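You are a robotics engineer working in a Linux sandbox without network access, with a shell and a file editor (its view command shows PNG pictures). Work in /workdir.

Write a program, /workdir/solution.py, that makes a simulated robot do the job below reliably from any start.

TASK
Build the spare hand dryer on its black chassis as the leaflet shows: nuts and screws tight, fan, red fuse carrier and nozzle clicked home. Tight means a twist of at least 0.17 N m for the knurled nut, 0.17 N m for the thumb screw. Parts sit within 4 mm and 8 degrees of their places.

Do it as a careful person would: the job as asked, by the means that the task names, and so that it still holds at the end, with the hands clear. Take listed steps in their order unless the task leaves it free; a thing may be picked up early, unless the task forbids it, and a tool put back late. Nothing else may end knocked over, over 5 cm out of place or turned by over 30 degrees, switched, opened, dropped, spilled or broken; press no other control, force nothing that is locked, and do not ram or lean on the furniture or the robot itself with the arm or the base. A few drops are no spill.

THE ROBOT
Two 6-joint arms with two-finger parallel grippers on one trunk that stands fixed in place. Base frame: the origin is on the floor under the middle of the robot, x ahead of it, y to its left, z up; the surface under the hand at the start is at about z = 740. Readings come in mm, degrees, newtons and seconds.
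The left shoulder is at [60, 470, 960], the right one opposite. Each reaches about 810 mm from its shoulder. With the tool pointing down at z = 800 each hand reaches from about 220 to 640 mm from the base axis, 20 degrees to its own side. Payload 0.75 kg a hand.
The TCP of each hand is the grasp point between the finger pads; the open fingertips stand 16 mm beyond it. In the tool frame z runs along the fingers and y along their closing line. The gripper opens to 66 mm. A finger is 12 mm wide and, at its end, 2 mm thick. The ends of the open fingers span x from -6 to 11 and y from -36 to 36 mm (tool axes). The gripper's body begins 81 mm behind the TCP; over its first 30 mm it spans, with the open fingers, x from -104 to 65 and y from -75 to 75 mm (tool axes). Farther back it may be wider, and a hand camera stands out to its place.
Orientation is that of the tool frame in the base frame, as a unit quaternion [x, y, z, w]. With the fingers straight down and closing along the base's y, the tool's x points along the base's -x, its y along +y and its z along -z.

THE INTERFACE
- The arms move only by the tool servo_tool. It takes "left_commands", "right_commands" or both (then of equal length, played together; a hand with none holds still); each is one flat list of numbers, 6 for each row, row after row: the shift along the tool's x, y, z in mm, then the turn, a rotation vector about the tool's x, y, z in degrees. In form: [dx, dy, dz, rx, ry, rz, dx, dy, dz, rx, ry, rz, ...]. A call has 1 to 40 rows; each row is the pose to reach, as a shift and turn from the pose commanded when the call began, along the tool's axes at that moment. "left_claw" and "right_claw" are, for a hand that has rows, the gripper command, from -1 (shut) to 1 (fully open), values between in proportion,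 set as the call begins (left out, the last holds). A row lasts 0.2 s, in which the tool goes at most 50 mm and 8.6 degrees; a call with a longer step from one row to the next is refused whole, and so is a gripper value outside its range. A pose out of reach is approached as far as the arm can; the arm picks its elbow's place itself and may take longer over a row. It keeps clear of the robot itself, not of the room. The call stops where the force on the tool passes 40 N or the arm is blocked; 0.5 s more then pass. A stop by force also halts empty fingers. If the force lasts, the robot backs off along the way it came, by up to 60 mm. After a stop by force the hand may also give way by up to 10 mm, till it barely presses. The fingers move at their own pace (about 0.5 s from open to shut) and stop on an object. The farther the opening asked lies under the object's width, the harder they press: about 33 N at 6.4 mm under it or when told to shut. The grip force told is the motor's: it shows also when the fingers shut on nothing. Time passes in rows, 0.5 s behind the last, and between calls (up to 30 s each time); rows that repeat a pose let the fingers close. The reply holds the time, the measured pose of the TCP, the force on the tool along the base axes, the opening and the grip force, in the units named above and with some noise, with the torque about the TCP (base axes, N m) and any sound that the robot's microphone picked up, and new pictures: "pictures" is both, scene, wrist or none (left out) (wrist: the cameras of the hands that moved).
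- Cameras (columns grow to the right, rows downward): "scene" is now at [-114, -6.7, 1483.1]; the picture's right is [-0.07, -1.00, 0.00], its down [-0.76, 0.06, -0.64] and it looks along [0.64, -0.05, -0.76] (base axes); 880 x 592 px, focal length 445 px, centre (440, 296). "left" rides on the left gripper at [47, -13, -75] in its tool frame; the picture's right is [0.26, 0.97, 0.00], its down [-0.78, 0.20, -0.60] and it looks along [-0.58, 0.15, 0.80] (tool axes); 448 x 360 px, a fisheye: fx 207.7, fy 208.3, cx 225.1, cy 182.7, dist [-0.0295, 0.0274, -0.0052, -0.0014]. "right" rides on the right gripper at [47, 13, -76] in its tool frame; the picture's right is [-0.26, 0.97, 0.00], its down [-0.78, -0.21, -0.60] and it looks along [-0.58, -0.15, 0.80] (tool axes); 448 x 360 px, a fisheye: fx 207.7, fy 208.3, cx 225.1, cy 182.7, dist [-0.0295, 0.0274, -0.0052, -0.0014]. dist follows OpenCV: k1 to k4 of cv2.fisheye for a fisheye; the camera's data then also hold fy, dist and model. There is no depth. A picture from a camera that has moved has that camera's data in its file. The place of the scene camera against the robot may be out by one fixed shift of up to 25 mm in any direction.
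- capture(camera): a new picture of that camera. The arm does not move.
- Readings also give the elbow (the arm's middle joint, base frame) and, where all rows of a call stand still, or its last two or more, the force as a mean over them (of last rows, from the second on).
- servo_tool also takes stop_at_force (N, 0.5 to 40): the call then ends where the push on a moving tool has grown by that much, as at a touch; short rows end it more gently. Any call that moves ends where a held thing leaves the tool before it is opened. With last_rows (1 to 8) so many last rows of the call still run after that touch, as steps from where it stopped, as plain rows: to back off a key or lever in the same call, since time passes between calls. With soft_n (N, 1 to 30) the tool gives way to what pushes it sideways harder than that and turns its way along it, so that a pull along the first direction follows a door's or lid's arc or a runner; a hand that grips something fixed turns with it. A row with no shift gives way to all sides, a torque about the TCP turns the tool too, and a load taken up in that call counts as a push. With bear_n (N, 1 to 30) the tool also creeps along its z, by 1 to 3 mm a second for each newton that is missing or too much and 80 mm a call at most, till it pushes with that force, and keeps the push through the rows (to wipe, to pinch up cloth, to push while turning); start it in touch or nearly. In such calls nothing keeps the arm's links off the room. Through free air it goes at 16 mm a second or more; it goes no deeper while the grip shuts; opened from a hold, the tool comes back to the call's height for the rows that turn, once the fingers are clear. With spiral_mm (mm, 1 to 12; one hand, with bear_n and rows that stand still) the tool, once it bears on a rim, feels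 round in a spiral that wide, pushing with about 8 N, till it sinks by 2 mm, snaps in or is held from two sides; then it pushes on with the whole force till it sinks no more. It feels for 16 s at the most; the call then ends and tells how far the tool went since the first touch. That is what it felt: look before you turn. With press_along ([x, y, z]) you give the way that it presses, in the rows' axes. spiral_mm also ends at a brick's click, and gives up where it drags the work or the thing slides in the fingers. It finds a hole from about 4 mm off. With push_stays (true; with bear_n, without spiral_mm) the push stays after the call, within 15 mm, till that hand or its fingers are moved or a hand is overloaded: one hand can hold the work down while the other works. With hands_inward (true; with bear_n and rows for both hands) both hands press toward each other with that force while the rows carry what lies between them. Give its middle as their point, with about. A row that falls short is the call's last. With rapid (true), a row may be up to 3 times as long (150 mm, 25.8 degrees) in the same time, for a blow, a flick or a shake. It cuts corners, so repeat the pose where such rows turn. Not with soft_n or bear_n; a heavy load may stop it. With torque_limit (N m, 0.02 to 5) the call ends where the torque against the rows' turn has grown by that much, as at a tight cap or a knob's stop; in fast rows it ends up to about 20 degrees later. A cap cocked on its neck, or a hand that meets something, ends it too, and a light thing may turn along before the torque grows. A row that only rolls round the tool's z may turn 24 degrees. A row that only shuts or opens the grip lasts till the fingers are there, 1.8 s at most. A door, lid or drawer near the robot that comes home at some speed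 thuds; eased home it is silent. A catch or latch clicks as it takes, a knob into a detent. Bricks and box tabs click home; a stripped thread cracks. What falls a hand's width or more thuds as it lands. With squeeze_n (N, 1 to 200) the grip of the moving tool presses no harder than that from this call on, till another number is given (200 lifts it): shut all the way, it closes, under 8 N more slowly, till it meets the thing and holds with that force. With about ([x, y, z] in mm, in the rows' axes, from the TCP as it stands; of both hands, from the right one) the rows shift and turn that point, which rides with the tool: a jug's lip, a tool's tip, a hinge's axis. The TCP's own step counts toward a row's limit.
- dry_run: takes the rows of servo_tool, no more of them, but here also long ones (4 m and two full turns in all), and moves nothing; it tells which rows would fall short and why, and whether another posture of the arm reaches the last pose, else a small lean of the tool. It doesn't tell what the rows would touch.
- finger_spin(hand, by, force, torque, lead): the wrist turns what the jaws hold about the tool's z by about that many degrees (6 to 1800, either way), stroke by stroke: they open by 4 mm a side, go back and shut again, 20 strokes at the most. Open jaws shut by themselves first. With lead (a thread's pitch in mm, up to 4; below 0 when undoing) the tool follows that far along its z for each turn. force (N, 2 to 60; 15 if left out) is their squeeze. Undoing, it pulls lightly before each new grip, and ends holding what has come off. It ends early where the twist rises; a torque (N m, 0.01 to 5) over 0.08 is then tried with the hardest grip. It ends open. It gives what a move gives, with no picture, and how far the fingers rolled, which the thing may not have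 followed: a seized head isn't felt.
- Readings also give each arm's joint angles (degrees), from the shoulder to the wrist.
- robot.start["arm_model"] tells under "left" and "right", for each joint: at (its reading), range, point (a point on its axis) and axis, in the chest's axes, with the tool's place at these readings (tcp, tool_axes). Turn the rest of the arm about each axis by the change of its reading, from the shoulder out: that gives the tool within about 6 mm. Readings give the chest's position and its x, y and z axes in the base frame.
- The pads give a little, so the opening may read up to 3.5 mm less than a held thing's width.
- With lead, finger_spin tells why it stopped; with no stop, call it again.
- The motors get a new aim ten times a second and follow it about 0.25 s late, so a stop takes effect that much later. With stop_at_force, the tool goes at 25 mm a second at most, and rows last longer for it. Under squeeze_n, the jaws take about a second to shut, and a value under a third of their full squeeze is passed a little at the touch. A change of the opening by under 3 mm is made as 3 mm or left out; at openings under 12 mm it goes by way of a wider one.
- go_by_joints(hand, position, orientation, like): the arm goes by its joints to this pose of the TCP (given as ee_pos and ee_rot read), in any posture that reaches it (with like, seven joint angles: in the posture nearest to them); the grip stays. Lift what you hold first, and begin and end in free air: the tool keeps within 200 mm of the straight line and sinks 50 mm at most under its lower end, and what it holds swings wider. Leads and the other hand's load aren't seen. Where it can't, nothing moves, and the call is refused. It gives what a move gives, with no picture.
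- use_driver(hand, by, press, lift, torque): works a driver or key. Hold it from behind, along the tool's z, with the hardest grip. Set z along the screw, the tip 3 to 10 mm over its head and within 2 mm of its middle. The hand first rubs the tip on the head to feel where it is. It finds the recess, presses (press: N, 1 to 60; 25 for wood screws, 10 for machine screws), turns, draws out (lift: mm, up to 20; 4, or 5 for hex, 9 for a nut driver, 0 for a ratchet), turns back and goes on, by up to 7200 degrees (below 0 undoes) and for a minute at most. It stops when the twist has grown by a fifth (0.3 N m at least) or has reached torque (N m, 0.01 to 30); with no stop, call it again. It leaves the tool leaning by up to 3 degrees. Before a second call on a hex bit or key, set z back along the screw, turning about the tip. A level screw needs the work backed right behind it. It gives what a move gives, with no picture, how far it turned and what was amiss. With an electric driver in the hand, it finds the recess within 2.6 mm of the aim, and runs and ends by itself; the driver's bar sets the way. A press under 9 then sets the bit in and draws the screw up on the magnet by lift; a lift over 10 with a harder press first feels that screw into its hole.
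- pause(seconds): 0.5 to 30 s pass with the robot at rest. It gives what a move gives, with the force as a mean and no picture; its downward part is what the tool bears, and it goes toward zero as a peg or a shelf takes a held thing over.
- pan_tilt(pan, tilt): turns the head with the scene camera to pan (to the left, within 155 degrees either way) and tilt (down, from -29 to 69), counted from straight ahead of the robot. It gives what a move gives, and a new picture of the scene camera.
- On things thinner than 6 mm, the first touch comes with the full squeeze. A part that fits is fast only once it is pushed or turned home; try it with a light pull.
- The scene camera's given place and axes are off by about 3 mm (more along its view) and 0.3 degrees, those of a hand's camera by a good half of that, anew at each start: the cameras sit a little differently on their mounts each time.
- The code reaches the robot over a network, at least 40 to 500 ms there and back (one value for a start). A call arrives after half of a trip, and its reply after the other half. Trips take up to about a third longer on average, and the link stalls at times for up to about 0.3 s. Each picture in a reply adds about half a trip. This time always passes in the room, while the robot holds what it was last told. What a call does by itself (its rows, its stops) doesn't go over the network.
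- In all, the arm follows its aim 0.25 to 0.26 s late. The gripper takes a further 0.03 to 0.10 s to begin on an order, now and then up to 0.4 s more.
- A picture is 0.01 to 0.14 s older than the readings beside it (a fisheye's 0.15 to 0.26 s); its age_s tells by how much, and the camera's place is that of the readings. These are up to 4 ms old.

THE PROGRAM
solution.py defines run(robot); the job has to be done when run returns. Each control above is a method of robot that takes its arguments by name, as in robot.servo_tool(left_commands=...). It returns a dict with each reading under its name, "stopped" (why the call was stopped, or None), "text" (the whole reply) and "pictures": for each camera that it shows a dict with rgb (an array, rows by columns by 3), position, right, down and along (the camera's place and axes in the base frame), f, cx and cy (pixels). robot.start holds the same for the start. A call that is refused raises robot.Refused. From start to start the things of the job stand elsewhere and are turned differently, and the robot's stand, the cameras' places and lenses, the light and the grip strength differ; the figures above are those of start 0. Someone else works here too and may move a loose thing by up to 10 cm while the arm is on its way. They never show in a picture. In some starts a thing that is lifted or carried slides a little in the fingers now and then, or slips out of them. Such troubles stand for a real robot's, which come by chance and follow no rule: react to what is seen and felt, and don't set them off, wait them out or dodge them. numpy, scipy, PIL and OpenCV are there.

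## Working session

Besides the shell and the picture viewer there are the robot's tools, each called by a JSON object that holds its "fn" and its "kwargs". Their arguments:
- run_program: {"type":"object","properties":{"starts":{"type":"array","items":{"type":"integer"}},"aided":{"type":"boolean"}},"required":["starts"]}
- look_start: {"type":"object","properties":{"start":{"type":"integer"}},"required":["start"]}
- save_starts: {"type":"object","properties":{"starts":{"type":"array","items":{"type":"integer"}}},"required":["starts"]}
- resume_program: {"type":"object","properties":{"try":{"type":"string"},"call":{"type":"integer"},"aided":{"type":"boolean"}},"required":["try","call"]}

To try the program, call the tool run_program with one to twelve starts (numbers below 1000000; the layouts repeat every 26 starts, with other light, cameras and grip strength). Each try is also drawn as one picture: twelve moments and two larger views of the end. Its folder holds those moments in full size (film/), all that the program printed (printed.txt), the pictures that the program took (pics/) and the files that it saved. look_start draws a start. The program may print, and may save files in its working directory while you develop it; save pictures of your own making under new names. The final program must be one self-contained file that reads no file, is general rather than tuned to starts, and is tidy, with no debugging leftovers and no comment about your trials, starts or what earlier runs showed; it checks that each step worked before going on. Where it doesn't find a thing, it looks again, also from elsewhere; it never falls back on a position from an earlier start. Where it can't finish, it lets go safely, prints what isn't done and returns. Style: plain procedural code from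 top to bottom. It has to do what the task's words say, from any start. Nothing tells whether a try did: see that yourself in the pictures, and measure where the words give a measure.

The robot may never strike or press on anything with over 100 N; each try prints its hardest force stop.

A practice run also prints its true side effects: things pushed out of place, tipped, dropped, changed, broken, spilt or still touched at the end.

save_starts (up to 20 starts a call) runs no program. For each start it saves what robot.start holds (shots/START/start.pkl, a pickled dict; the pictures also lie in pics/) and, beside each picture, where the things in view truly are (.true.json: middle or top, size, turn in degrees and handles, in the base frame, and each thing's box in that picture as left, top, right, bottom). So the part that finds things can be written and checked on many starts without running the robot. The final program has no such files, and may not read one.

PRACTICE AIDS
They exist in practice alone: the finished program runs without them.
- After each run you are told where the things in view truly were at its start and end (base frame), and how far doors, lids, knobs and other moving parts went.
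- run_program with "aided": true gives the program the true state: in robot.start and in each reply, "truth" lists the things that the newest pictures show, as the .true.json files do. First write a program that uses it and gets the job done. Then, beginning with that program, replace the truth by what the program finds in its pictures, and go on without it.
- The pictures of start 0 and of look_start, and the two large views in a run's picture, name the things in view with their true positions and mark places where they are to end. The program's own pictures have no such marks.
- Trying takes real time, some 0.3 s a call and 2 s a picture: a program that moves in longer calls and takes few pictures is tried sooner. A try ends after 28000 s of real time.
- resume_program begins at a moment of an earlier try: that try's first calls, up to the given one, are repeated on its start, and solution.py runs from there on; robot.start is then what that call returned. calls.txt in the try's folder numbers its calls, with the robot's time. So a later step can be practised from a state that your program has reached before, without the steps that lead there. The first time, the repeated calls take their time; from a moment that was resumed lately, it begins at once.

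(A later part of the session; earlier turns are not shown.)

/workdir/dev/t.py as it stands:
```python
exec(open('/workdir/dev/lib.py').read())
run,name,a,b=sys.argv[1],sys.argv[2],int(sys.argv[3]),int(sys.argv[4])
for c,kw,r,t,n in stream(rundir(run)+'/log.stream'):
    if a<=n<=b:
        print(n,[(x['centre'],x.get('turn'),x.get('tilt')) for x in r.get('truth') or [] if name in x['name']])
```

```bash
cd /workdir; awk '$1>=395 && $1<=500' runs/047_start240/debug.txt | cut -c1-200; python dev/t.py 047_start240 "nut" 425 470 | grep -v "\[\]" | cut -c1-200
```

```text
 396    leg 7 4.38 0.47 0.07 [ 0.3 -0.9]
 398    thread 4.38 [-1.98 -0.96  0.89] [-11.32  -8.63   2.81] 0.91
 401    leg 7 4.47 0.43 0.0 [-0.1  0.8]
 403    leg 7 4.57 0.42 -0.0 [-0.1  0.5]
 405    leg 7 4.67 0.39 -0.03 [ 1.1 -0.3]
 407    leg 7 4.76 0.42 0.0 [-0.7  0.1]
 409    leg 7 4.86 0.4 -0.02 [-0.5 -0.6]
 411    thread 4.86 [-0.88 -1.11 -0.11] [-12.2   -9.73   1.33] 1.33
 414    leg 7 4.96 0.4 -0.01 [0.6 0.6]
 416    leg 7 5.06 0.37 -0.04 [0.3 0.4]
 418    leg 7 5.15 0.37 -0.04 [-0.9  0.5]
 420    leg 7 5.25 0.39 -0.02 [ 0.2 -0.7]
 422    leg 7 5.35 0.41 -0.0 [-0.  -0.6]
 424    thread 5.35 [-1.66 -0.51 -0.64] [-13.86 -10.25   0.31] 1.25
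 425    leg 7 5.44 0.41 -0.0 [ 0.3 -0.1]
 427    leg 7 5.54 0.39 -0.03 [-1.   0.1]
 429    leg 7 5.64 0.43 0.01 [ 0.  -0.8]
 435 STOPPED stopped in row 5 (right hand): the force on the tool passed its limit at 40 N (the readings are from after the stop); the commanded pose is now the measured one
 435 Trouble: the right arm was stopped in row 5 (right hand): the force on the tool passed its limit at 40 N (the readings are from after the stop); the commanded pose is now the measured one.
 439    sight chassis [-12.48 -13.53   0.31   0.     0.12   3.48] 0.87 1034
 441    sight chassis [-0.52 -0.3  -0.06 -0.11  0.1  -0.05] 0.85 1329
 443    turning right 12 10.0
 446 Trouble: the knurled nut does not show on its thread.
 449    sight chassis [ 0.05  0.09  0.34  0.02  0.07 -0.05] 0.84 1113
 451    sight chassis [-0.03  0.19 -0.11 -0.09  0.1   0.09] 0.85 1338
 453    turning right 12 10.0
 456 Trouble: the knurled nut does not show on its thread.
 459    sight chassis [ 0.27  0.02  0.22  0.01  0.07 -0.14] 0.83 1120
 461    sight chassis [-0.12 -0.04 -0.13 -0.08  0.1   0.09] 0.85 1341
 463    turning right 12 10.0
 466 Trouble: the knurled nut does not show on its thread.
 469    sight chassis [ 0.12 -0.09  0.28  0.01  0.07 -0.04] 0.84 1117
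 471    sight chassis [-0.08  0.74 -0.26 -0.06  0.13  0.12] 0.85 1345
 473    turning right 12 10.0
 476 Trouble: the knurled nut does not show on its thread.
 479    sight chassis [-0.17 -0.78  0.27  0.    0.06 -0.08] 0.84 1121
 481    sight chassis [ 0.24  0.07 -0.01 -0.11  0.09  0.01] 0.85 1347
 483    turning right 12 10.0
 486 Trouble: the knurled nut does not show on its thread.
 486 FAILED knurled nut it does not work
 486 @ knurled nut clock 1243 real 2653 cpu 94 rss 253
 486 Done: knurled nut.
 488   plan 111 left False 5.0
 491    seen [ 0.53  0.2   0.01 -0.   -0.    0.03] 0.8
 498    at [-0.22 -1.08  0.51 -0.03  0.07 -0.24]
425 [([500.0, -73.0, 789.0], None, 0), ([537.0, 131.0, 756.0], None, 0)]
426 [([500.0, -73.0, 789.0], None, 0), ([537.0, 131.0, 756.0], None, 0)]
427 [([500.0, -73.0, 789.0], None, 0), ([537.0, 131.0, 756.0], None, 0)]
428 [([500.0, -73.0, 789.0], None, 0), ([537.0, 131.0, 756.0], None, 0)]
429 [([500.0, -73.0, 788.0], None, 0), ([537.0, 131.0, 756.0], None, 0)]
430 [([500.0, -73.0, 788.0], None, 0), ([537.0, 131.0, 756.0], None, 0)]
431 [([500.0, -73.0, 788.0], None, 0), ([537.0, 131.0, 756.0], None, 0)]
432 [([500.0, -73.0, 788.0], None, 0), ([537.0, 131.0, 756.0], None, 0)]
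433 [([499.0, -73.0, 789.0], None, 0), ([537.0, 131.0, 756.0], None, 0)]
434 [([499.0, -73.0, 789.0], None, 0), ([537.0, 131.0, 756.0], None, 0)]
435 [([499.0, -73.0, 789.0], None, 0), ([537.0, 131.0, 756.0], None, 0)]
436 [([499.0, -73.0, 789.0], None, 0), ([537.0, 131.0, 756.0], None, 0)]
437 [([499.0, -73.0, 789.0], None, 0), ([537.0, 131.0, 756.0], None, 0)]
438 [([499.0, -73.0, 789.0], None, 0), ([537.0, 131.0, 756.0], None, 0)]
439 [([499.0, -73.0, 789.0], None, 0), ([537.0, 131.0, 756.0], None, 0)]
440 [([499.0, -73.0, 789.0], None, 0), ([537.0, 131.0, 756.0], None, 0)]
441 [([499.0, -73.0, 789.0], None, 0), ([537.0, 131.0, 756.0], None, 0)]
442 [([499.0, -73.0, 789.0], None, 0), ([537.0, 131.0, 756.0], None, 0)]
443 [([499.0, -73.0, 789.0], None, 0), ([537.0, 131.0, 756.0], None, 0)]
444 [([499.0, -73.0, 789.0], None, 0), ([537.0, 131.0, 756.0], None, 0)]
445 [([499.0, -73.0, 789.0], None, 0), ([537.0, 131.0, 756.0], None, 0)]
446 [([499.0, -73.0, 789.0], None, 0), ([537.0, 131.0, 756.0], None, 0)]
447 [([499.0, -73.0, 789.0], None, 0), ([537.0, 131.0, 756.0], None, 0)]
448 [([499.0, -73.0, 789.0], None, 0), ([537.0, 131.0, 756.0], None, 0)]
449 [([499.0, -73.0, 789.0], None, 0), ([537.0, 131.0, 756.0], None, 0)]
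450 [([499.0, -73.0, 789.0], None, 0), ([537.0, 131.0, 756.0], None, 0)]
451 [([499.0, -73.0, 789.0], None, 0), ([537.0, 131.0, 756.0], None, 0)]
452 [([499.0, -73.0, 789.0], None, 0), ([537.0, 131.0, 756.0], None, 0)]
453 [([499.0, -73.0, 789.0], None, 0), ([537.0, 131.0, 756.0], None, 0)]
454 [([499.0, -73.0, 789.0], None, 0), ([537.0, 131.0, 756.0], None, 0)]
455 [([499.0, -73.0, 789.0], None, 0), ([537.0, 131.0, 756.0], None, 0)]
456 [([499.0, -73.0, 789.0], None, 0), ([537.0, 131.0, 756.0], None, 0)]
457 [([499.0, -73.0, 789.0], None, 0), ([537.0, 131.0, 756.0], None, 0)]
458 [([499.0, -73.0, 789.0], None, 0), ([537.0, 131.0, 756.0], None, 0)]
459 [([499.0, -73.0, 789.0], None, 0), ([537.0, 131.0, 756.0], None, 0)]
460 [([499.0, -73.0, 789.0], None, 0), ([537.0, 131.0, 756.0], None, 0)]
461 [([499.0, -73.0, 789.0], None, 0), ([537.0, 131.0, 756.0], None, 0)]
462 [([499.0, -73.0, 789.0], None, 0), ([537.0, 131.0, 756.0], None, 0)]
463 [([499.0, -73.0, 789.0], None, 0), ([537.0, 131.0, 756.0], None, 0)]
464 [([499.0, -73.0, 789.0], None, 0), ([537.0, 131.0, 756.0], None, 0)]
465 [([499.0, -73.0, 789.0], None, 0), ([537.0, 131.0, 756.0], None, 0)]
466 [([499.0, -73.0, 789.0], None, 0), ([537.0, 131.0, 756.0], None, 0)]
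467 [([499.0, -73.0, 789.0], None, 0), ([537.0, 131.0, 756.0], None, 0)]
468 [([499.0, -73.0, 789.0], None, 0), ([537.0, 131.0, 756.0], None, 0)]
469 [([499.0, -73.0, 789.0], None, 0), ([537.0, 131.0, 756.0], None, 0)]
470 [([499.0, -73.0, 789.0], None, 0), ([537.0, 131.0, 756.0], None, 0)]
```

```bash
cd /workdir; python dev/t.py 047_start237 "nut" 735 770 | grep -v "\[\]" | cut -c1-200;  python dev/t.py 047_start237 "chassis" 735 770 | grep -v "\[\]" | cut -c1-200; python dev/w2.py 047_start237 "[749]" "knurled nut,motor" 3; cat dev/w2.py
```

```text
735 [([519.0, -27.0, 789.0], None, 0), ([518.0, 89.0, 788.0], None, 0)]
736 [([520.0, -27.0, 789.0], None, 0), ([519.0, 89.0, 788.0], None, 0)]
737 [([520.0, -27.0, 789.0], None, 0), ([519.0, 89.0, 788.0], None, 0)]
738 [([520.0, -27.0, 789.0], None, 0), ([519.0, 89.0, 788.0], None, 0)]
739 [([519.0, -27.0, 789.0], None, 0), ([518.0, 89.0, 788.0], None, 0)]
740 [([519.0, -27.0, 789.0], None, 0), ([518.0, 89.0, 788.0], None, 0)]
741 [([519.0, -27.0, 789.0], None, 0), ([518.0, 89.0, 788.0], None, 0)]
742 [([519.0, -27.0, 789.0], None, 0), ([518.0, 89.0, 788.0], None, 0)]
743 [([520.0, -27.0, 789.0], None, 0), ([519.0, 89.0, 788.0], None, 0)]
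744 [([520.0, -27.0, 789.0], None, 0), ([519.0, 89.0, 788.0], None, 0)]
745 [([520.0, -27.0, 789.0], None, 0), ([519.0, 89.0, 788.0], None, 0)]
746 [([520.0, -27.0, 789.0], None, 0), ([519.0, 89.0, 788.0], None, 0)]
747 [([520.0, -27.0, 788.0], None, 0), ([519.0, 89.0, 788.0], None, 0)]
748 [([520.0, -27.0, 788.0], None, 0), ([519.0, 89.0, 788.0], None, 0)]
749 [([520.0, -27.0, 788.0], None, 0), ([519.0, 89.0, 788.0], None, 0)]
750 [([520.0, -27.0, 788.0], None, 0), ([519.0, 89.0, 788.0], None, 0)]
751 [([520.0, -27.0, 788.0], None, 0), ([519.0, 89.0, 788.0], None, 0)]
752 [([520.0, -27.0, 788.0], None, 0), ([519.0, 89.0, 788.0], None, 0)]
753 [([521.0, -25.0, 788.0], None, 0), ([519.0, 91.0, 788.0], None, 0)]
754 [([521.0, -25.0, 788.0], None, 0), ([519.0, 91.0, 788.0], None, 0)]
755 [([521.0, -25.0, 788.0], None, 0), ([519.0, 91.0, 788.0], None, 0)]
756 [([521.0, -25.0, 788.0], None, 0), ([519.0, 91.0, 788.0], None, 0)]
757 [([521.0, -25.0, 788.0], None, 0), ([519.0, 91.0, 788.0], None, 0)]
758 [([521.0, -25.0, 788.0], None, 0), ([519.0, 91.0, 788.0], None, 0)]
759 [([521.0, -25.0, 788.0], None, 0), ([519.0, 91.0, 788.0], None, 0)]
760 [([521.0, -25.0, 788.0], None, 0), ([519.0, 91.0, 788.0], None, 0)]
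761 [([521.0, -25.0, 788.0], None, 0), ([519.0, 91.0, 788.0], None, 0)]
762 [([521.0, -25.0, 788.0], None, 0), ([519.0, 91.0, 788.0], None, 0)]
763 [([521.0, -25.0, 788.0], None, 0), ([519.0, 91.0, 788.0], None, 0)]
764 [([521.0, -25.0, 788.0], None, 0), ([519.0, 91.0, 788.0], None, 0)]
765 [([521.0, -25.0, 788.0], None, 0), ([519.0, 91.0, 788.0], None, 0)]
766 [([521.0, -25.0, 788.0], None, 0), ([519.0, 91.0, 788.0], None, 0)]
767 [([521.0, -25.0, 788.0], None, 0), ([519.0, 91.0, 788.0], None, 0)]
768 [([521.0, -25.0, 788.0], None, 0), ([519.0, 91.0, 788.0], None, 0)]
769 [([521.0, -25.0, 788.0], None, 0), ([519.0, 91.0, 788.0], None, 0)]
770 [([521.0, -25.0, 788.0], None, 0), ([519.0, 91.0, 788.0], None, 0)]
735 [([473.0, 31.0, 795.0], None, 0)]
736 [([473.0, 31.0, 795.0], None, 0)]
737 [([473.0, 31.0, 795.0], None, 0)]
738 [([473.0, 31.0, 795.0], None, 0)]
739 [([473.0, 31.0, 795.0], None, 0)]
740 [([473.0, 31.0, 795.0], None, 0)]
741 [([473.0, 31.0, 795.0], None, 0)]
742 [([473.0, 31.0, 795.0], None, 0)]
743 [([473.0, 31.0, 795.0], None, 0)]
744 [([473.0, 31.0, 795.0], None, 0)]
745 [([473.0, 31.0, 795.0], None, 0)]
746 [([473.0, 31.0, 795.0], None, 0)]
747 [([473.0, 31.0, 795.0], None, 0)]
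748 [([473.0, 31.0, 795.0], None, 0)]
749 [([473.0, 31.0, 795.0], None, 0)]
750 [([473.0, 31.0, 795.0], None, 0)]
751 [([473.0, 31.0, 795.0], None, 0)]
752 [([473.0, 31.0, 795.0], None, 0)]
753 [([474.0, 32.0, 795.0], None, 0)]
756 [([474.0, 32.0, 795.0], None, 0)]
757 [([474.0, 32.0, 795.0], None, 0)]
758 [([474.0, 32.0, 795.0], None, 0)]
759 [([474.0, 32.0, 795.0], None, 0)]
762 [([474.0, 32.0, 795.0], None, 0)]
763 [([474.0, 32.0, 795.0], None, 0)]
764 [([474.0, 32.0, 795.0], None, 0)]
765 [([474.0, 32.0, 795.0], None, 0)]
766 [([474.0, 32.0, 795.0], None, 0)]
767 [([474.0, 32.0, 795.0], None, 0)]
768 [([474.0, 32.0, 795.0], None, 0)]
769 [([474.0, 32.0, 795.0], None, 0)]
770 [([474.0, 32.0, 795.0], None, 0)]
exec(open('/workdir/dev/lib.py').read())
run=sys.argv[1]; calls=eval(sys.argv[2]); names=sys.argv[3].split(',') if len(sys.argv)>3 else []; z=float(sys.argv[4]) if len(sys.argv)>4 else 1.15
vs=[v for v in stream(rundir(run)+'/views.stream') if not calls or v['call'] in calls]; ims=[]
if not calls: print([(v['call'],v['tag']) for v in vs]); sys.exit()
for v in vs:
    v=raw(v); v['blockers']=[]; items=[(KINDS[n]['form'],p) for n,p in v['parts'] if p is not None and (n in names or 'all' in names)]
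    if v['tag']=='scene': im=cv2.resize(draw(v,items,1.5,gamma=.8),(515,414),interpolation=cv2.INTER_AREA) if len(vs)>1 else draw(v,items,1.6,gamma=.8)
    else: im=draw(v,items,z,gamma=.8) if z<1.3 else draw(v,items,z,apply(v['tool'],PAD+(0,0,8))[0],(515,414),.8)
    cv2.putText(im,'%d %s'%(v['call'],v['tag']),(3,14),0,.5,(255,255,0)); ims.append(im)
out(tile(ims,min(3,len(ims))))
```

```bash
cd /workdir; cp pics/m.png pics/a.png; python dev/w2.py 047_start240 "[424,446,456]" "knurled nut,motor,chassis" 2; python - <<'E'
import cv2,numpy as np
a=cv2.imread('/workdir/pics/a.png'); m=cv2.imread('/workdir/pics/m.png')
o=np.vstack([m,np.hstack([a,a*0,a*0])]); cv2.imwrite('/workdir/pics/m.png',o)
E
awk '$1>=330 && $1<=395' runs/047_start240/debug.txt | grep -E "thread|turning" | cut -c1-200
```

```text
 335    thread 1.94 [-1.58 -1.19  1.34] [-4.72 -4.22  5.7 ] 1.19
 351    thread 2.43 [-0.82 -0.77 -0.1 ] [-5.54 -4.99  3.76] 1.22
 362    thread 2.92 [-1.07 -1.17  0.29] [-6.61 -6.16  3.68] 1.29
 374    thread 3.4 [-0.83 -0.47 -0.61] [-7.44 -6.63  2.28] 1.27
 385    thread 3.89 [-1.89 -1.04  1.41] [-9.33 -7.67  3.82] 0.88
```

View /workdir/pics/m.png

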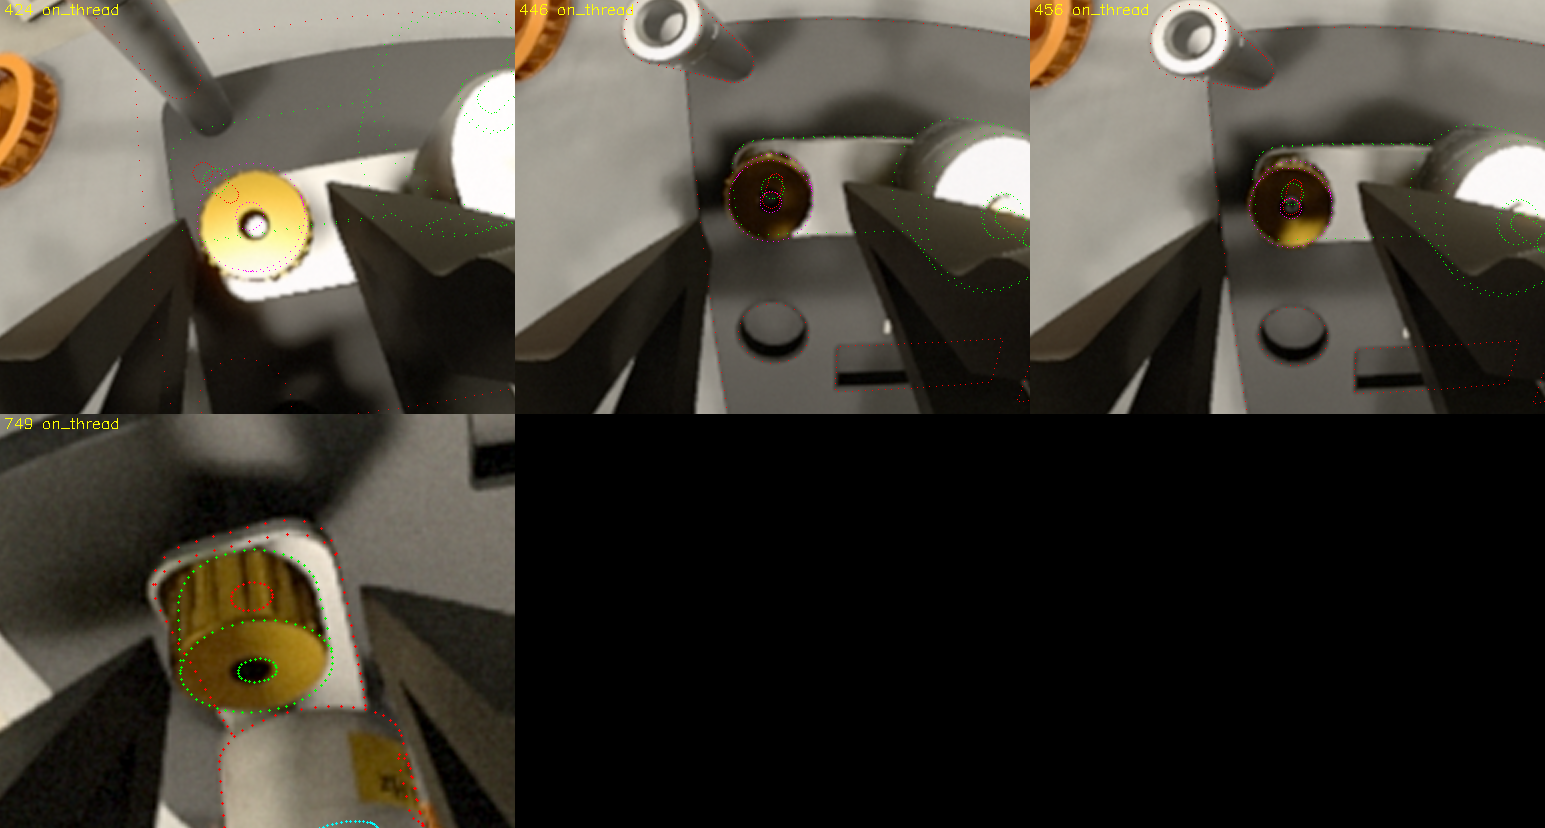

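```bash
cd /workdir; ls runs/047_start247; cat runs/047_start247/printed.txt | tail -20; tail -5 runs/047_start247/calls.txt | cut -c1-300; awk '$1>=990 && $1<=1030' runs/047_start247/debug.txt | cut -c1-170
```

```text
calls.txt
debug.txt
film
film.png
log.stream
pics
printed.txt
snaps.stream
solution.py
views.stream
real 5760
1042 2926.0 s servo_tool
1043 2927.9 s servo_tool
1044 2930.3 s servo_tool
1045 2932.2 s servo_tool
1046 2934.6 s servo_tool
 992    hold [-0.35  0.08  0.    0.15 -2.53 -0.22] 1.62 22.4 [-0.5  0.1  0.3  0.2 -2.8 -0.7] 1.64
 995    hold [ 0.1   0.    0.03  0.02  0.28 -0.03] 1.32 22.4 [-0.4  0.   1.1  0.1  0.5 -0.8] 1.34
 995    sight cover [ 0.46  0.46  0.24  0.03 -0.03 -0.01] 0.8 404
 998    land [-0.88 -0.63 -3.19 -0.06 -0.08  0.18] 4.2
1000    thread 0.2 0.2 -3.0
1001    land [-0.51 -0.22 -2.79 -0.03 -0.19  0.14] 4.9
1003    thread -0.4 0.2 -4.1
1004    land [-3.53  2.72 -3.18 -0.35  0.28  0.3 ] 8.8
1006    thread 0.1 0.1 -1.2
1007    land [-3.49  2.85 -3.18 -0.32  0.35  0.42] 10.0
1009    thread 0.3 2.4 -10.2
1010 STOPPED stopped in row 6 (right hand): the force on the tool passed its limit at 40 N (the readings are from after the stop); the commanded pose is now the measured 
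1010 Trouble: the right arm was stopped in row 6 (right hand): the force on the tool passed its limit at 40 N (the readings are from after the stop); the commanded pose i
1011 STOPPED stopped in row 8 (right hand): the force on the tool passed its limit at 40 N (the readings are from after the stop); the commanded pose is now the measured 
1011 Trouble: the right arm was stopped in row 8 (right hand): the force on the tool passed its limit at 40 N (the readings are from after the stop); the commanded pose i
1012 STOPPED stopped in row 9 (right hand): the force on the tool passed its limit at 40 N (the readings are from after the stop); the commanded pose is now the measured 
1012 Trouble: the right arm was stopped in row 9 (right hand): the force on the tool passed its limit at 40 N (the readings are from after the stop); the commanded pose i
1013 STOPPED stopped in row 10 (right hand): the force on the tool passed its limit at 40 N (the readings are from after the stop); the commanded pose is now the measured
1013 Trouble: the right arm was stopped in row 10 (right hand): the force on the tool passed its limit at 40 N (the readings are from after the stop); the commanded pose 
1014 STOPPED stopped in row 8 (right hand): the force on the tool passed its limit at 40 N (the readings are from after the stop); the commanded pose is now the measured 
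1014 Trouble: the right arm was stopped in row 8 (right hand): the force on the tool passed its limit at 40 N (the readings are from after the stop); the commanded pose i
1015 STOPPED stopped in row 8 (right hand): the force on the tool passed its limit at 40 N (the readings are from after the stop); the commanded pose is now the measured 
1015 Trouble: the right arm was stopped in row 8 (right hand): the force on the tool passed its limit at 40 N (the readings are from after the stop); the commanded pose i
1015 FAILED thumb screw it does not work
1016 STOPPED stopped in row 8 (right hand): the force on the tool passed its limit at 40 N (the readings are from after the stop); the commanded pose is now the measured 
1016 Traceback (most recent call last):
1016 @ thumb screw clock 2869 real 5404 cpu 261 rss 382
1016 Done: thumb screw.
1017 STOPPED stopped in row 9 (right hand): the force on the tool passed its limit at 40 N (the readings are from after the stop); the commanded pose is now the measured 
1017 Trouble: the right arm was stopped in row 9 (right hand): the force on the tool passed its limit at 40 N (the readings are from after the stop); the commanded pose i
1018 STOPPED stopped in row 14 (right hand): the force on the tool passed its limit at 40 N (the readings are from after the stop); the commanded pose is now the measured
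1018 Trouble: the right arm was stopped in row 14 (right hand): the force on the tool passed its limit at 40 N (the readings are from after the stop); the commanded pose 
1020 STOPPED stopped in row 5 (right hand): the force on the tool passed its limit at 48 N (the readings are from after the stop); the commanded pose is now the measured 
1020 Trouble: the right arm was stopped in row 5 (right hand): the force on the tool passed its limit at 48 N (the readings are from after the stop); the commanded pose i
1022 STOPPED stopped in row 8 (right hand): the force on the tool passed its limit at 51 N (the readings are from after the stop); the commanded pose is now the measured 
1022 Trouble: the right arm was stopped in row 8 (right hand): the force on the tool passed its limit at 51 N (the readings are from after the stop); the commanded pose i
1024 STOPPED stopped in row 8 (right hand): the force on the tool passed its limit at 44 N (the readings are from after the stop); the commanded pose is now the measured 
1024 Trouble: the right arm was stopped in row 8 (right hand): the force on the tool passed its limit at 44 N (the readings are from after the stop); the commanded pose i
1026 STOPPED stopped in row 8 (right hand): the force on the tool passed its limit at 43 N (the readings are from after the stop); the commanded pose is now the measured 
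1026 Trouble: the right arm was stopped in row 8 (right hand): the force on the tool passed its limit at 43 N (the readings are from after the stop); the commanded pose i
1026 FAILED thumb screw it does not work
1028 STOPPED stopped in row 8 (right hand): the force on the tool passed its limit at 45 N (the readings are from after the stop); the commanded pose is now the measured 
1028 Traceback (most recent call last):
1028 @ thumb screw clock 2896 real 5557 cpu 261 rss 382
1028 Done: thumb screw.
1029 STOPPED stopped in row 6 (right hand): the force on the tool passed its limit at 40 N (the readings are from after the stop); the commanded pose is now the measured 
1029 Trouble: the right arm was stopped in row 6 (right hand): the force on the tool passed its limit at 40 N (the readings are from after the stop); the commanded pose i
1030 STOPPED stopped in row 5 (right hand): the force on the tool passed its limit at 40 N (the readings are from after the stop); the commanded pose is now the measured 
1030 Trouble: the right arm was stopped in row 5 (right hand): the force on the tool passed its limit at 40 N (the readings are from after the stop); the commanded pose i
```

```bash
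cd /workdir; for r in runs/047_*; do echo $r; grep -E "^ *[0-9]+ +thread -?[0-9.]+ -?[0-9.]+ -?[0-9.]+$" $r/debug.txt | awk '{printf "%s:(%s %s %s) ", $1,$3,$4,$5} END{print ""}'; done
```

```text
runs/047_start237
1312:(-0.4 5.4 -6.9) 1315:(1.5 3.5 -4.4) 1322:(-0.2 6.0 -4.6) 1325:(0.5 4.2 -6.0) 1328:(0.1 1.9 -5.1) 1530:(-2.2 0.4 -12.6) 
runs/047_start240
960:(0.2 0.1 -5.8) 1126:(-0.0 -0.0 -16.6) 
runs/047_start242
1040:(-0.5 0.2 -3.9) 1043:(-0.4 0.2 -9.4) 1239:(0.3 6.0 -5.0) 1242:(-0.2 6.0 -5.1) 1245:(0.2 5.3 -5.8) 1248:(-0.1 4.7 -5.3) 1255:(2.4 6.4 -5.0) 1258:(1.5 6.1 -6.0) 1261:(2.3 6.0 -6.3) 1264:(1.5 8.3 -4.2) 1267:(2.8 6.5 -5.7) 1270:(1.4 5.3 -5.4) 1279:(-0.3 5.6 -5.7) 1282:(-0.1 7.0 -5.7) 1285:(0.6 5.6 -6.4) 1288:(0.7 5.3 -6.6) 1291:(-0.2 6.2 -6.3) 1294:(0.7 6.5 -6.2) 1301:(1.3 5.8 -6.1) 1304:(1.6 5.8 -4.7) 1307:(0.5 6.0 -5.7) 1310:(1.7 5.7 -5.1) 1313:(-0.1 5.6 -6.1) 1316:(0.4 5.4 -5.6) 1323:(0.2 6.8 -6.0) 1326:(1.0 6.3 -5.4) 1329:(0.8 5.1 -5.4) 1332:(0.5 6.5 -5.4) 1335:(-0.1 6.8 -5.5) 1338:(0.2 6.7 -5.9) 1446:(1.4 7.5 -6.1) 1465:(1.3 6.4 -5.2) 1486:(0.4 6.8 -5.3) 1552:(-0.5 -0.0 -14.5) 
runs/047_start247
1000:(0.2 0.2 -3.0) 1003:(-0.4 0.2 -4.1) 1006:(0.1 0.1 -1.2) 1009:(0.3 2.4 -10.2) 
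runs/047_start248
1025:(-0.2 1.2 -1.0) 1028:(-0.2 1.1 -4.5) 1031:(-1.2 4.5 -4.8) 1034:(0.3 2.2 -0.2) 1042:(0.0 0.1 -9.4) 1218:(-0.2 0.3 -13.9) 
runs/047_start251
908:(-1.8 0.7 -11.4) 1100:(-0.1 0.4 -12.7) 
runs/047_start253

runs/047_start254
1119:(-0.1 0.1 -4.1) 1124:(-0.1 0.4 -10.5) 1311:(-0.1 0.1 -14.4) 
runs/047_start255
1217:(-0.1 0.1 -13.4) 
runs/047_start256

runs/047_start258
1099:(0.1 0.2 -4.0) 1102:(0.3 0.1 -4.4) 1105:(0.4 0.1 -3.7) 1108:(0.2 0.1 -2.9) 1120:(0.3 0.2 -9.7) 1307:(-0.0 0.1 -11.7) 
runs/047_start259
917:(0.2 0.3 -9.5) 1093:(0.1 -0.0 -14.1) 
```

```bash
cd /workdir; awk '$1>=1225 && $1<=1556' runs/047_start242/debug.txt | grep -v thread | cut -c1-150 | head -120; python dev/t.py 047_start242 "cover" 1235 1236;  python dev/t.py 047_start242 "chassis" 1235 1236; python dev/t.py 047_start242 "thumb" 1235 1256 | cut -c1-150
```

```text
1229    at [-1.52 -0.5  -1.12 -0.07  0.14 -0.18]
1232    hold [-0.39 -0.01 -0.01 -0.01 -0.02  0.03] 0.7 22.4 [ 1.  -0.1 -3.1  0.3 22.4  0.9] 1.02
1235    hold [-0.09  0.   -0.    0.   -0.   -0.  ] 0.2 22.4 [ 0.6  0.  -1.6 -0.1 20.8 -0.6] 0.58
1235    sight cover [ 0.35  1.41  0.39  0.54  0.27 -0.35] 0.82 816
1237    land [-0.71 -0.84 -2.75 -0.19 -0.15  0.1 ] 8.8
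1240    land [ 0.58 -1.29 -3.    0.23 -0.12 -0.23] 9.2
1243    land [ 1.   -0.97 -2.78  0.03 -0.23 -0.6 ] 9.5
1246    land [-0.39  0.46 -3.2   0.23 -0.21  0.11] 9.5
1251    hold [-0.07  0.   -0.01  0.01  0.04 -0.01] 0.42 22.4 [ 1.1 -0.1 -2.6 -0.3  2.1  0.5] 0.6
1251    sight cover [0.03 0.68 0.24 0.71 0.09 0.05] 0.78 799
1253    land [ 0.99 -1.34 -2.39  0.05 -0.28 -0.23] 6.3
1256    land [ 0.05  1.54 -2.63  0.24 -0.    0.34] 5.6
1259    land [ 1.04  0.97 -2.36  0.32 -0.32 -0.05] 7.4
1262    land [-0.44 -0.35 -2.59  0.25 -0.14 -0.13] 8.5
1265    land [-0.95 -0.64 -2.34  0.1   0.    0.1 ] 6.7
1268    land [ 1.62 -0.2  -2.61  0.4  -0.02 -0.04] 5.7
1273    hold [ 0.02  0.01 -0.    0.01 -0.12 -0.02] 0.4 22.4 [-0.6 -0.  -0.3  0.5  5.2 -1.2] 0.69
1273    sight cover [ 0.25 -0.5   0.29  0.73  0.05 -0.13] 0.76 801
1277    land [ 0.45  0.06 -2.29 -0.02 -0.11 -0.06] 9.3
1280    land [ 0.06  0.81 -2.67  0.21 -0.25  0.09] 7.0
1283    land [-1.37 -0.2  -2.43 -0.    0.2  -0.18] 9.5
1286    land [ 0.84 -0.3  -2.47  0.26 -0.17 -0.08] 8.7
1289    land [-1.89 -0.99 -2.48 -0.09  0.36  0.04] 7.4
1292    land [ 2.82  0.27 -2.53  0.34 -0.27 -0.39] 10.0
1297    hold [-0.23  0.   -0.04 -0.   -0.44 -0.01] 0.29 22.4 [-3.4  0.1 -1.2  0.3 20.9 -2. ] 0.51
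1297    sight cover [0.12 0.62 0.27 0.79 0.11 0.1 ] 0.77 757
1299    land [ 1.48 -0.93 -2.38 -0.05  0.08 -0.01] 7.3
1302    land [-0.92  2.03 -2.31  0.14 -0.3   0.19] 9.1
1305    land [-0.75 -0.44 -2.46 -0.04 -0.03 -0.06] 7.9
1308    land [-0.31 -0.88 -2.1   0.09 -0.48 -0.01] 7.4
1311    land [ 0.36 -1.4  -2.54 -0.02 -0.21 -0.2 ] 8.2
1314    land [ 2.28 -1.63 -2.53  0.3  -0.16 -0.14] 8.8
1319    hold [-0.11  0.   -0.02  0.01 -0.29 -0.01] 0.52 22.4 [-3.1  0.1 -1.4  0.3 21.4 -1.7] 0.6
1319    sight cover [ 0.29 -0.46  0.18  0.74  0.08 -0.07] 0.76 751
1321    land [ 2.74  0.9  -2.41  0.09 -0.25 -0.12] 8.0
1324    land [-1.18  1.32 -2.07 -0.27 -0.24  0.47] 7.8
1327    land [-1.33 -0.43 -2.22  0.   -0.3  -0.19] 7.7
1330    land [-3.02 -0.1  -2.32  0.    0.22  0.34] 10.4
1333    land [ 1.34 -1.71 -2.36  0.07 -0.   -0.17] 9.8
1336    land [ 3.19 -1.   -2.14  0.09 -0.17  0.06] 10.9
1338 Trouble: the thumb screw does not go into its place.
1341    hold [-0.08  0.   -0.02 -0.01 -0.03  0.01] 0.95 22.4 [-4.5  0.1 -2.3 -0.1 30.1 -0.3] 0.95
1346    lowered [-1.45 -0.75 -1.55 -0.22  0.3  -0.02] [ -4.8 -11.2   3.8]
1352    sight cover [-0.51  0.01  0.09  0.15  0.1   0.54] 0.74 831
1354    sight cover [-0.85 -0.06  1.73  0.7   0.29 -0.55] 0.72 946
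1356   watch thumb screw 0.98
1360   inspect thumb screw [-161.  159.   11.] 2 0.59 0.23
1360   plan 293 left False 45.0
1364    seen [-0.55 -1.08  0.   -0.    0.01  0.03] 0.45
1370    at [ 1.14 -1.37  2.16 -0.4  -0.11  0.29]
1373    hold [-0.44 -0.01 -0.06 -0.03 -0.37  0.04] 0.2 23.4 [ -4.3  -0.1   0.6  -0.3 -21.6   1.8] 0.5
1375 STOPPED stopped in row 9 (left hand): the force on the tool passed its limit at 43 N (the readings are from after the stop); the commanded pose i
1375 Trouble: the left arm was stopped in row 9 (left hand): the force on the tool passed its limit at 43 N (the readings are from after the stop); th
1378    hold [ 0.03  0.    0.01 -0.    0.01 -0.  ] 0.49 23.4 [  3.6   0.1  -1.6   0.  -26.3  -0.8] 0.51
1382    lowered [ 1.61 -0.68  1.92 -0.22 -0.19  0.08] [-3.1  6.2  6.7]
1389    sight cover [ 1.02 -0.03  0.15  0.15  0.11  0.63] 0.74 824
1391    sight cover [-0.29  0.05  1.57  0.68  0.27 -0.8 ] 0.73 952
1393   watch thumb screw 0.12
1397   inspect thumb screw [-158.  159.   11.] 2 0.68 0.21
1397   plan 308 left False 45.0
1401    seen [-0.07 -0.68 -0.   -0.    0.01  0.12] 0.34
1407    at [ 1.13 -1.08  2.03 -0.29 -0.19 -0.03]
1410    hold [ 1.4  -0.    0.13  0.   -1.57  0.01] -0.19 23.4 [ -5.1  -0.1   1.   -0.2 -12.6   1.5] 0.21
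1413    hold [-0.02  0.01 -0.01  0.01 -0.04 -0.01] -0.46 23.4 [ -6.7  -0.3   1.8   0.2 -15.6   1.3] 0.08
1416    lowered [ 0.73 -1.04 -1.12  0.12 -0.19  0.22] [-2.8  2.2  4.6]
1419   plan 92 right True 39.0
1423    seen [ 5.22  1.35  0.02 -0.02  0.02  0.14] 0.83
1432    at [ 0.91 -1.3  -0.57  0.34  0.45 -0.94]
1435    hold [-1.32  0.07 -0.12  0.02  1.15  0.03] 1.23 23.4 [-2.3  0.1  1.8 -0.1  4.7 -1. ] 1.38
1438    hold [-0.16 -0.   -0.02 -0.01  0.03 -0.01] 0.91 23.4 [-0.9  0.1  1.5  0.   4.8 -0.4] 1.01
1438    sight cover [ 0.49 -0.39  1.23  0.14  0.2   0.55] 0.69 769
1441    land [ 1.17  0.34 -1.33  0.39 -0.15 -0.35] 8.4
1442    land [ 0.32  1.27 -1.36  0.3  -0.3   0.19] 7.8
1443    land [ 0.05  0.71 -1.43  0.47 -0.63 -0.06] 8.7
1444    land [ 1.72 -0.55 -2.08  0.2  -0.48  0.01] 6.7
1449    hold [-0.03  0.01  0.01  0.    0.06  0.01] 0.95 23.4 [-0.8  0.1  1.6 -0.1  3.9 -1. ] 1.06
1449    sight cover [ 0.15  0.04  1.21  0.15  0.16 -0.03] 0.71 758
1450    land [ 2.2  -0.64 -1.88  0.28 -0.61 -0.07] 7.6
1451    land [ 1.18  0.95 -1.17  0.28 -0.37  0.01] 6.3
1452    land [ 0.68  1.93 -1.26  0.26 -0.66  0.2 ] 8.4
1453    land [ 0.03 -0.64 -1.28  0.49 -0.4  -0.02] 6.8
1454    land [ 0.65 -1.02 -1.18  0.34 -0.81  0.21] 9.0
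1455    land [-0.19  0.6  -1.35  0.59 -0.23 -0.21] 8.6
1458    hold [-0.02 -0.    0.   -0.    0.14  0.01] 0.92 23.4 [-0.7  0.1  1.5 -0.1  3.6 -0.9] 0.99
1458    sight cover [-0.15  0.09  1.33  0.13  0.18 -0.  ] 0.69 756
1459    land [ 0.64  0.23 -1.38  0.38 -0.14 -0.23] 9.6
1460    land [-1.54  0.53 -1.37  0.2   0.07  0.53] 9.7
1461    land [-0.36  0.74 -1.41  0.3  -0.31  0.12] 8.6
1462    land [-0.61  0.5  -1.51  0.4   0.1  -0.05] 8.5
1463    land [ 2.17 -0.55 -2.29  0.3  -0.09 -0.57] 7.1
1466    land [ 0.61 -0.95 -1.35  0.03 -0.41  0.21] 7.8
1469    hold [-0.02  0.    0.01  0.    0.12  0.01] 0.86 23.4 [-0.8  0.1  1.7 -0.   4.2 -1. ] 0.95
1469    sight cover [ 0.05  0.33  1.12  0.14  0.2  -0.03] 0.68 744
1470    land [ 1.98  0.46 -1.53  0.27 -0.31  0.07] 6.5
1471    land [ 0.5   2.35 -1.29  0.49 -0.25  0.07] 9.0
1472    land [-1.12  1.4  -1.35  0.28 -0.33  0.25] 8.6
1473    land [-2.11 -0.15 -1.15  0.48  0.01  0.02] 10.1
1474    land [ 1.96 -1.09 -1.8   0.53 -0.43 -0.32] 6.5
1475    land [ 1.83 -1.04 -1.73  0.44 -0.41  0.16] 8.3
1478    hold [-0.02  0.01  0.01  0.    0.07  0.  ] 0.88 23.4 [-0.7  0.1  1.6 -0.1  3.6 -0.8] 0.96
1478    sight cover [ 0.16 -0.23  1.19  0.11  0.17  0.04] 0.68 748
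1479    land [ 1.99  1.4  -1.57  0.38 -0.31 -0.17] 8.5
1480    land [ 0.47  2.17 -1.29  0.26 -0.62  0.13] 9.6
1481    land [-1.18  1.26 -1.1   0.46 -0.15 -0.06] 9.6
1482    land [-1.87 -0.92 -1.33  0.66 -0.22  0.21] 9.5
1483    land [ 1.71 -2.76 -1.41  0.44 -0.27 -0.34] 8.0
1484    land [ 2.63 -0.19 -2.22  0.42 -0.38  0.3 ] 10.2
1486 Trouble: the thumb screw does not go into its place.
1490    hold [ 0.05 -0.    0.02  0.01  0.08  0.02] 1.38 23.4 [-0.6  0.1  1.5 -0.1  3.6 -1. ] 1.52
1493    lowered [ 0.02 -0.31 -0.9   0.14  0.26 -0.41] [-3.3 -9.8  4.4]
1499    sight cover [-0.07  0.92 -0.03  0.19  0.09  0.09] 0.76 829
1501    sight cover [-0.43 -0.24  1.68  0.73  0.3  -0.68] 0.73 954
1503   watch thumb screw 0.72
1507   inspect thumb screw [-120.  160.   11.] 2 0.96 0.7
1507   plan 350 left False 45.0
1511    seen [-1.54 -0.74 -0.    0.    0.01 -0.07] 0.65
1518    at [ 1.28 -2.99  4.11 -0.46 -0.4  -0.17]
1521    hold [-0.38  0.16 -0.13  0.23  1.75  0.33] 0.3 22.4 [ 0.4  0.3 -2.7  0.5  0.5 -0.3] 0.49
1524    hold [-0.03  0.01 -0.    0.   -0.17 -0.01] 0.7 22.4 [ 0.1  0.3 -0.5  0.7 -5.5 -0.5] 0.85
1526    lowered [-0.99 -0.02 -0.75  0.1   0.23 -0.12] [-8.9  6.9  7. ]
1235 [([505.0, -178.0, 806.0], None, 0)]
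1236 [([505.0, -178.0, 806.0], None, 0)]
1235 [([506.0, -179.0, 795.0], None, 0)]
1236 [([506.0, -179.0, 795.0], None, 0)]
1235 [([427.0, -260.0, 865.0], None, 71), ([583.0, -99.0, 845.0], None, 0)]
1236 [([428.0, -257.0, 864.0], None, 50), ([583.0, -99.0, 845.0], None, 0)]
1237 [([427.0, -256.0, 854.0], None, 50), ([583.0, -99.0, 845.0], None, 0)]
1238 [([429.0, -256.0, 854.0], None, 50), ([583.0, -99.0, 845.0], None, 0)]
1239 [([427.0, -258.0, 861.0], None, 50), ([583.0, -99.0, 845.0], None, 0)]
1240 [([429.0, -257.0, 854.0], None, 50), ([583.0, -99.0, 845.0], None, 0)]
1241 [([430.0, -257.0, 854.0], None, 49), ([583.0, -99.0, 845.0], None, 0)]
1242 [([429.0, -257.0, 860.0], None, 50), ([583.0, -99.0, 845.0], None, 0)]
1243 [([429.0, -256.0, 854.0], None, 50), ([583.0, -99.0, 845.0], None, 0)]
1244 [([430.0, -256.0, 854.0], None, 49), ([583.0, -99.0, 845.0], None, 0)]
1245 [([428.0, -256.0, 859.0], None, 49), ([583.0, -99.0, 845.0], None, 0)]
1246 [([428.0, -255.0, 854.0], None, 49), ([583.0, -99.0, 845.0], None, 0)]
1247 [([430.0, -256.0, 854.0], None, 49), ([583.0, -99.0, 845.0], None, 0)]
1248 [([427.0, -254.0, 859.0], None, 50), ([583.0, -99.0, 845.0], None, 0)]
1249 [([425.0, -256.0, 869.0], None, 50), ([583.0, -99.0, 845.0], None, 0)]
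1250 [([430.0, -253.0, 868.0], None, 50), ([583.0, -99.0, 845.0], None, 0)]
1251 [([430.0, -253.0, 867.0], None, 50), ([583.0, -99.0, 845.0], None, 0)]
1252 [([429.0, -255.0, 864.0], None, 49), ([583.0, -99.0, 845.0], None, 0)]
1253 [([429.0, -256.0, 854.0], None, 49), ([583.0, -99.0, 845.0], None, 0)]
1254 [([431.0, -256.0, 856.0], None, 49), ([583.0, -99.0, 845.0], None, 0)]
1255 [([429.0, -256.0, 863.0], None, 49), ([583.0, -99.0, 845.0], None, 0)]
1256 [([428.0, -254.0, 854.0], None, 49), ([583.0, -99.0, 845.0], None, 0)]
```

```bash
cd /workdir; awk '$1>=1190 && $1<=1232' runs/047_start242/debug.txt | grep -v -E "leg|thread" | cut -c1-150; python dev/t.py 047_start242 "thumb" 1220 1235 | cut -c1-150; python dev/w2.py 047_start242 "[1223,1232,1235,1251,1373,1435]" "thumb screw" 3
```

```text
1214    twists [-0.04 -0.02  0.07  0.07  0.06  0.04 -0.01  0.07 -0.01  0.23  0.17  0.21  0.19  0.11  0.25  0.2 ] 6.33
1216    sight cover [ 0.68  4.54  0.38  0.26 -0.    1.53] 0.78 305
1218    sight cover [-0.63 -0.23  0.8  -0.05  0.1  -0.03] 0.74 484
1218    seat [ 0.83  0.51 -0.02  2.47  3.88 -7.85] 1.09
1218 @ thumb screw clock 2950 real 6187 cpu 238 rss 390
1218 Done: thumb screw.
1220   plan 14 right True 1.0
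1223    seen [ 0.68 -4.66 -0.01  0.01 -0.   -0.42] 0.78
1229    at [-1.52 -0.5  -1.12 -0.07  0.14 -0.18]
1232    hold [-0.39 -0.01 -0.01 -0.01 -0.02  0.03] 0.7 22.4 [ 1.  -0.1 -3.1  0.3 22.4  0.9] 1.02
1220 [([583.0, -99.0, 845.0], None, 0)]
1221 [([583.0, -99.0, 845.0], None, 0)]
1222 [([583.0, -99.0, 845.0], None, 0)]
1223 [([516.0, -291.0, 758.0], None, 46), ([583.0, -99.0, 845.0], None, 0)]
1224 [([516.0, -291.0, 758.0], None, 46), ([583.0, -99.0, 845.0], None, 0)]
1225 [([516.0, -291.0, 758.0], None, 46), ([583.0, -99.0, 845.0], None, 0)]
1226 [([516.0, -291.0, 758.0], None, 46), ([583.0, -99.0, 845.0], None, 0)]
1227 [([516.0, -291.0, 758.0], None, 46), ([583.0, -99.0, 845.0], None, 0)]
1228 [([516.0, -291.0, 758.0], None, 46), ([583.0, -99.0, 845.0], None, 0)]
1229 [([516.0, -291.0, 758.0], None, 46), ([583.0, -99.0, 845.0], None, 0)]
1230 [([514.0, -291.0, 758.0], None, 48), ([583.0, -99.0, 845.0], None, 0)]
1231 [([514.0, -291.0, 780.0], None, 48), ([583.0, -99.0, 845.0], None, 0)]
1232 [([514.0, -291.0, 780.0], None, 48), ([583.0, -99.0, 845.0], None, 0)]
1233 [([429.0, -254.0, 878.0], None, 71), ([583.0, -99.0, 845.0], None, 0)]
1234 [([427.0, -260.0, 865.0], None, 71), ([583.0, -99.0, 845.0], None, 0)]
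1235 [([427.0, -260.0, 865.0], None, 71), ([583.0, -99.0, 845.0], None, 0)]
```

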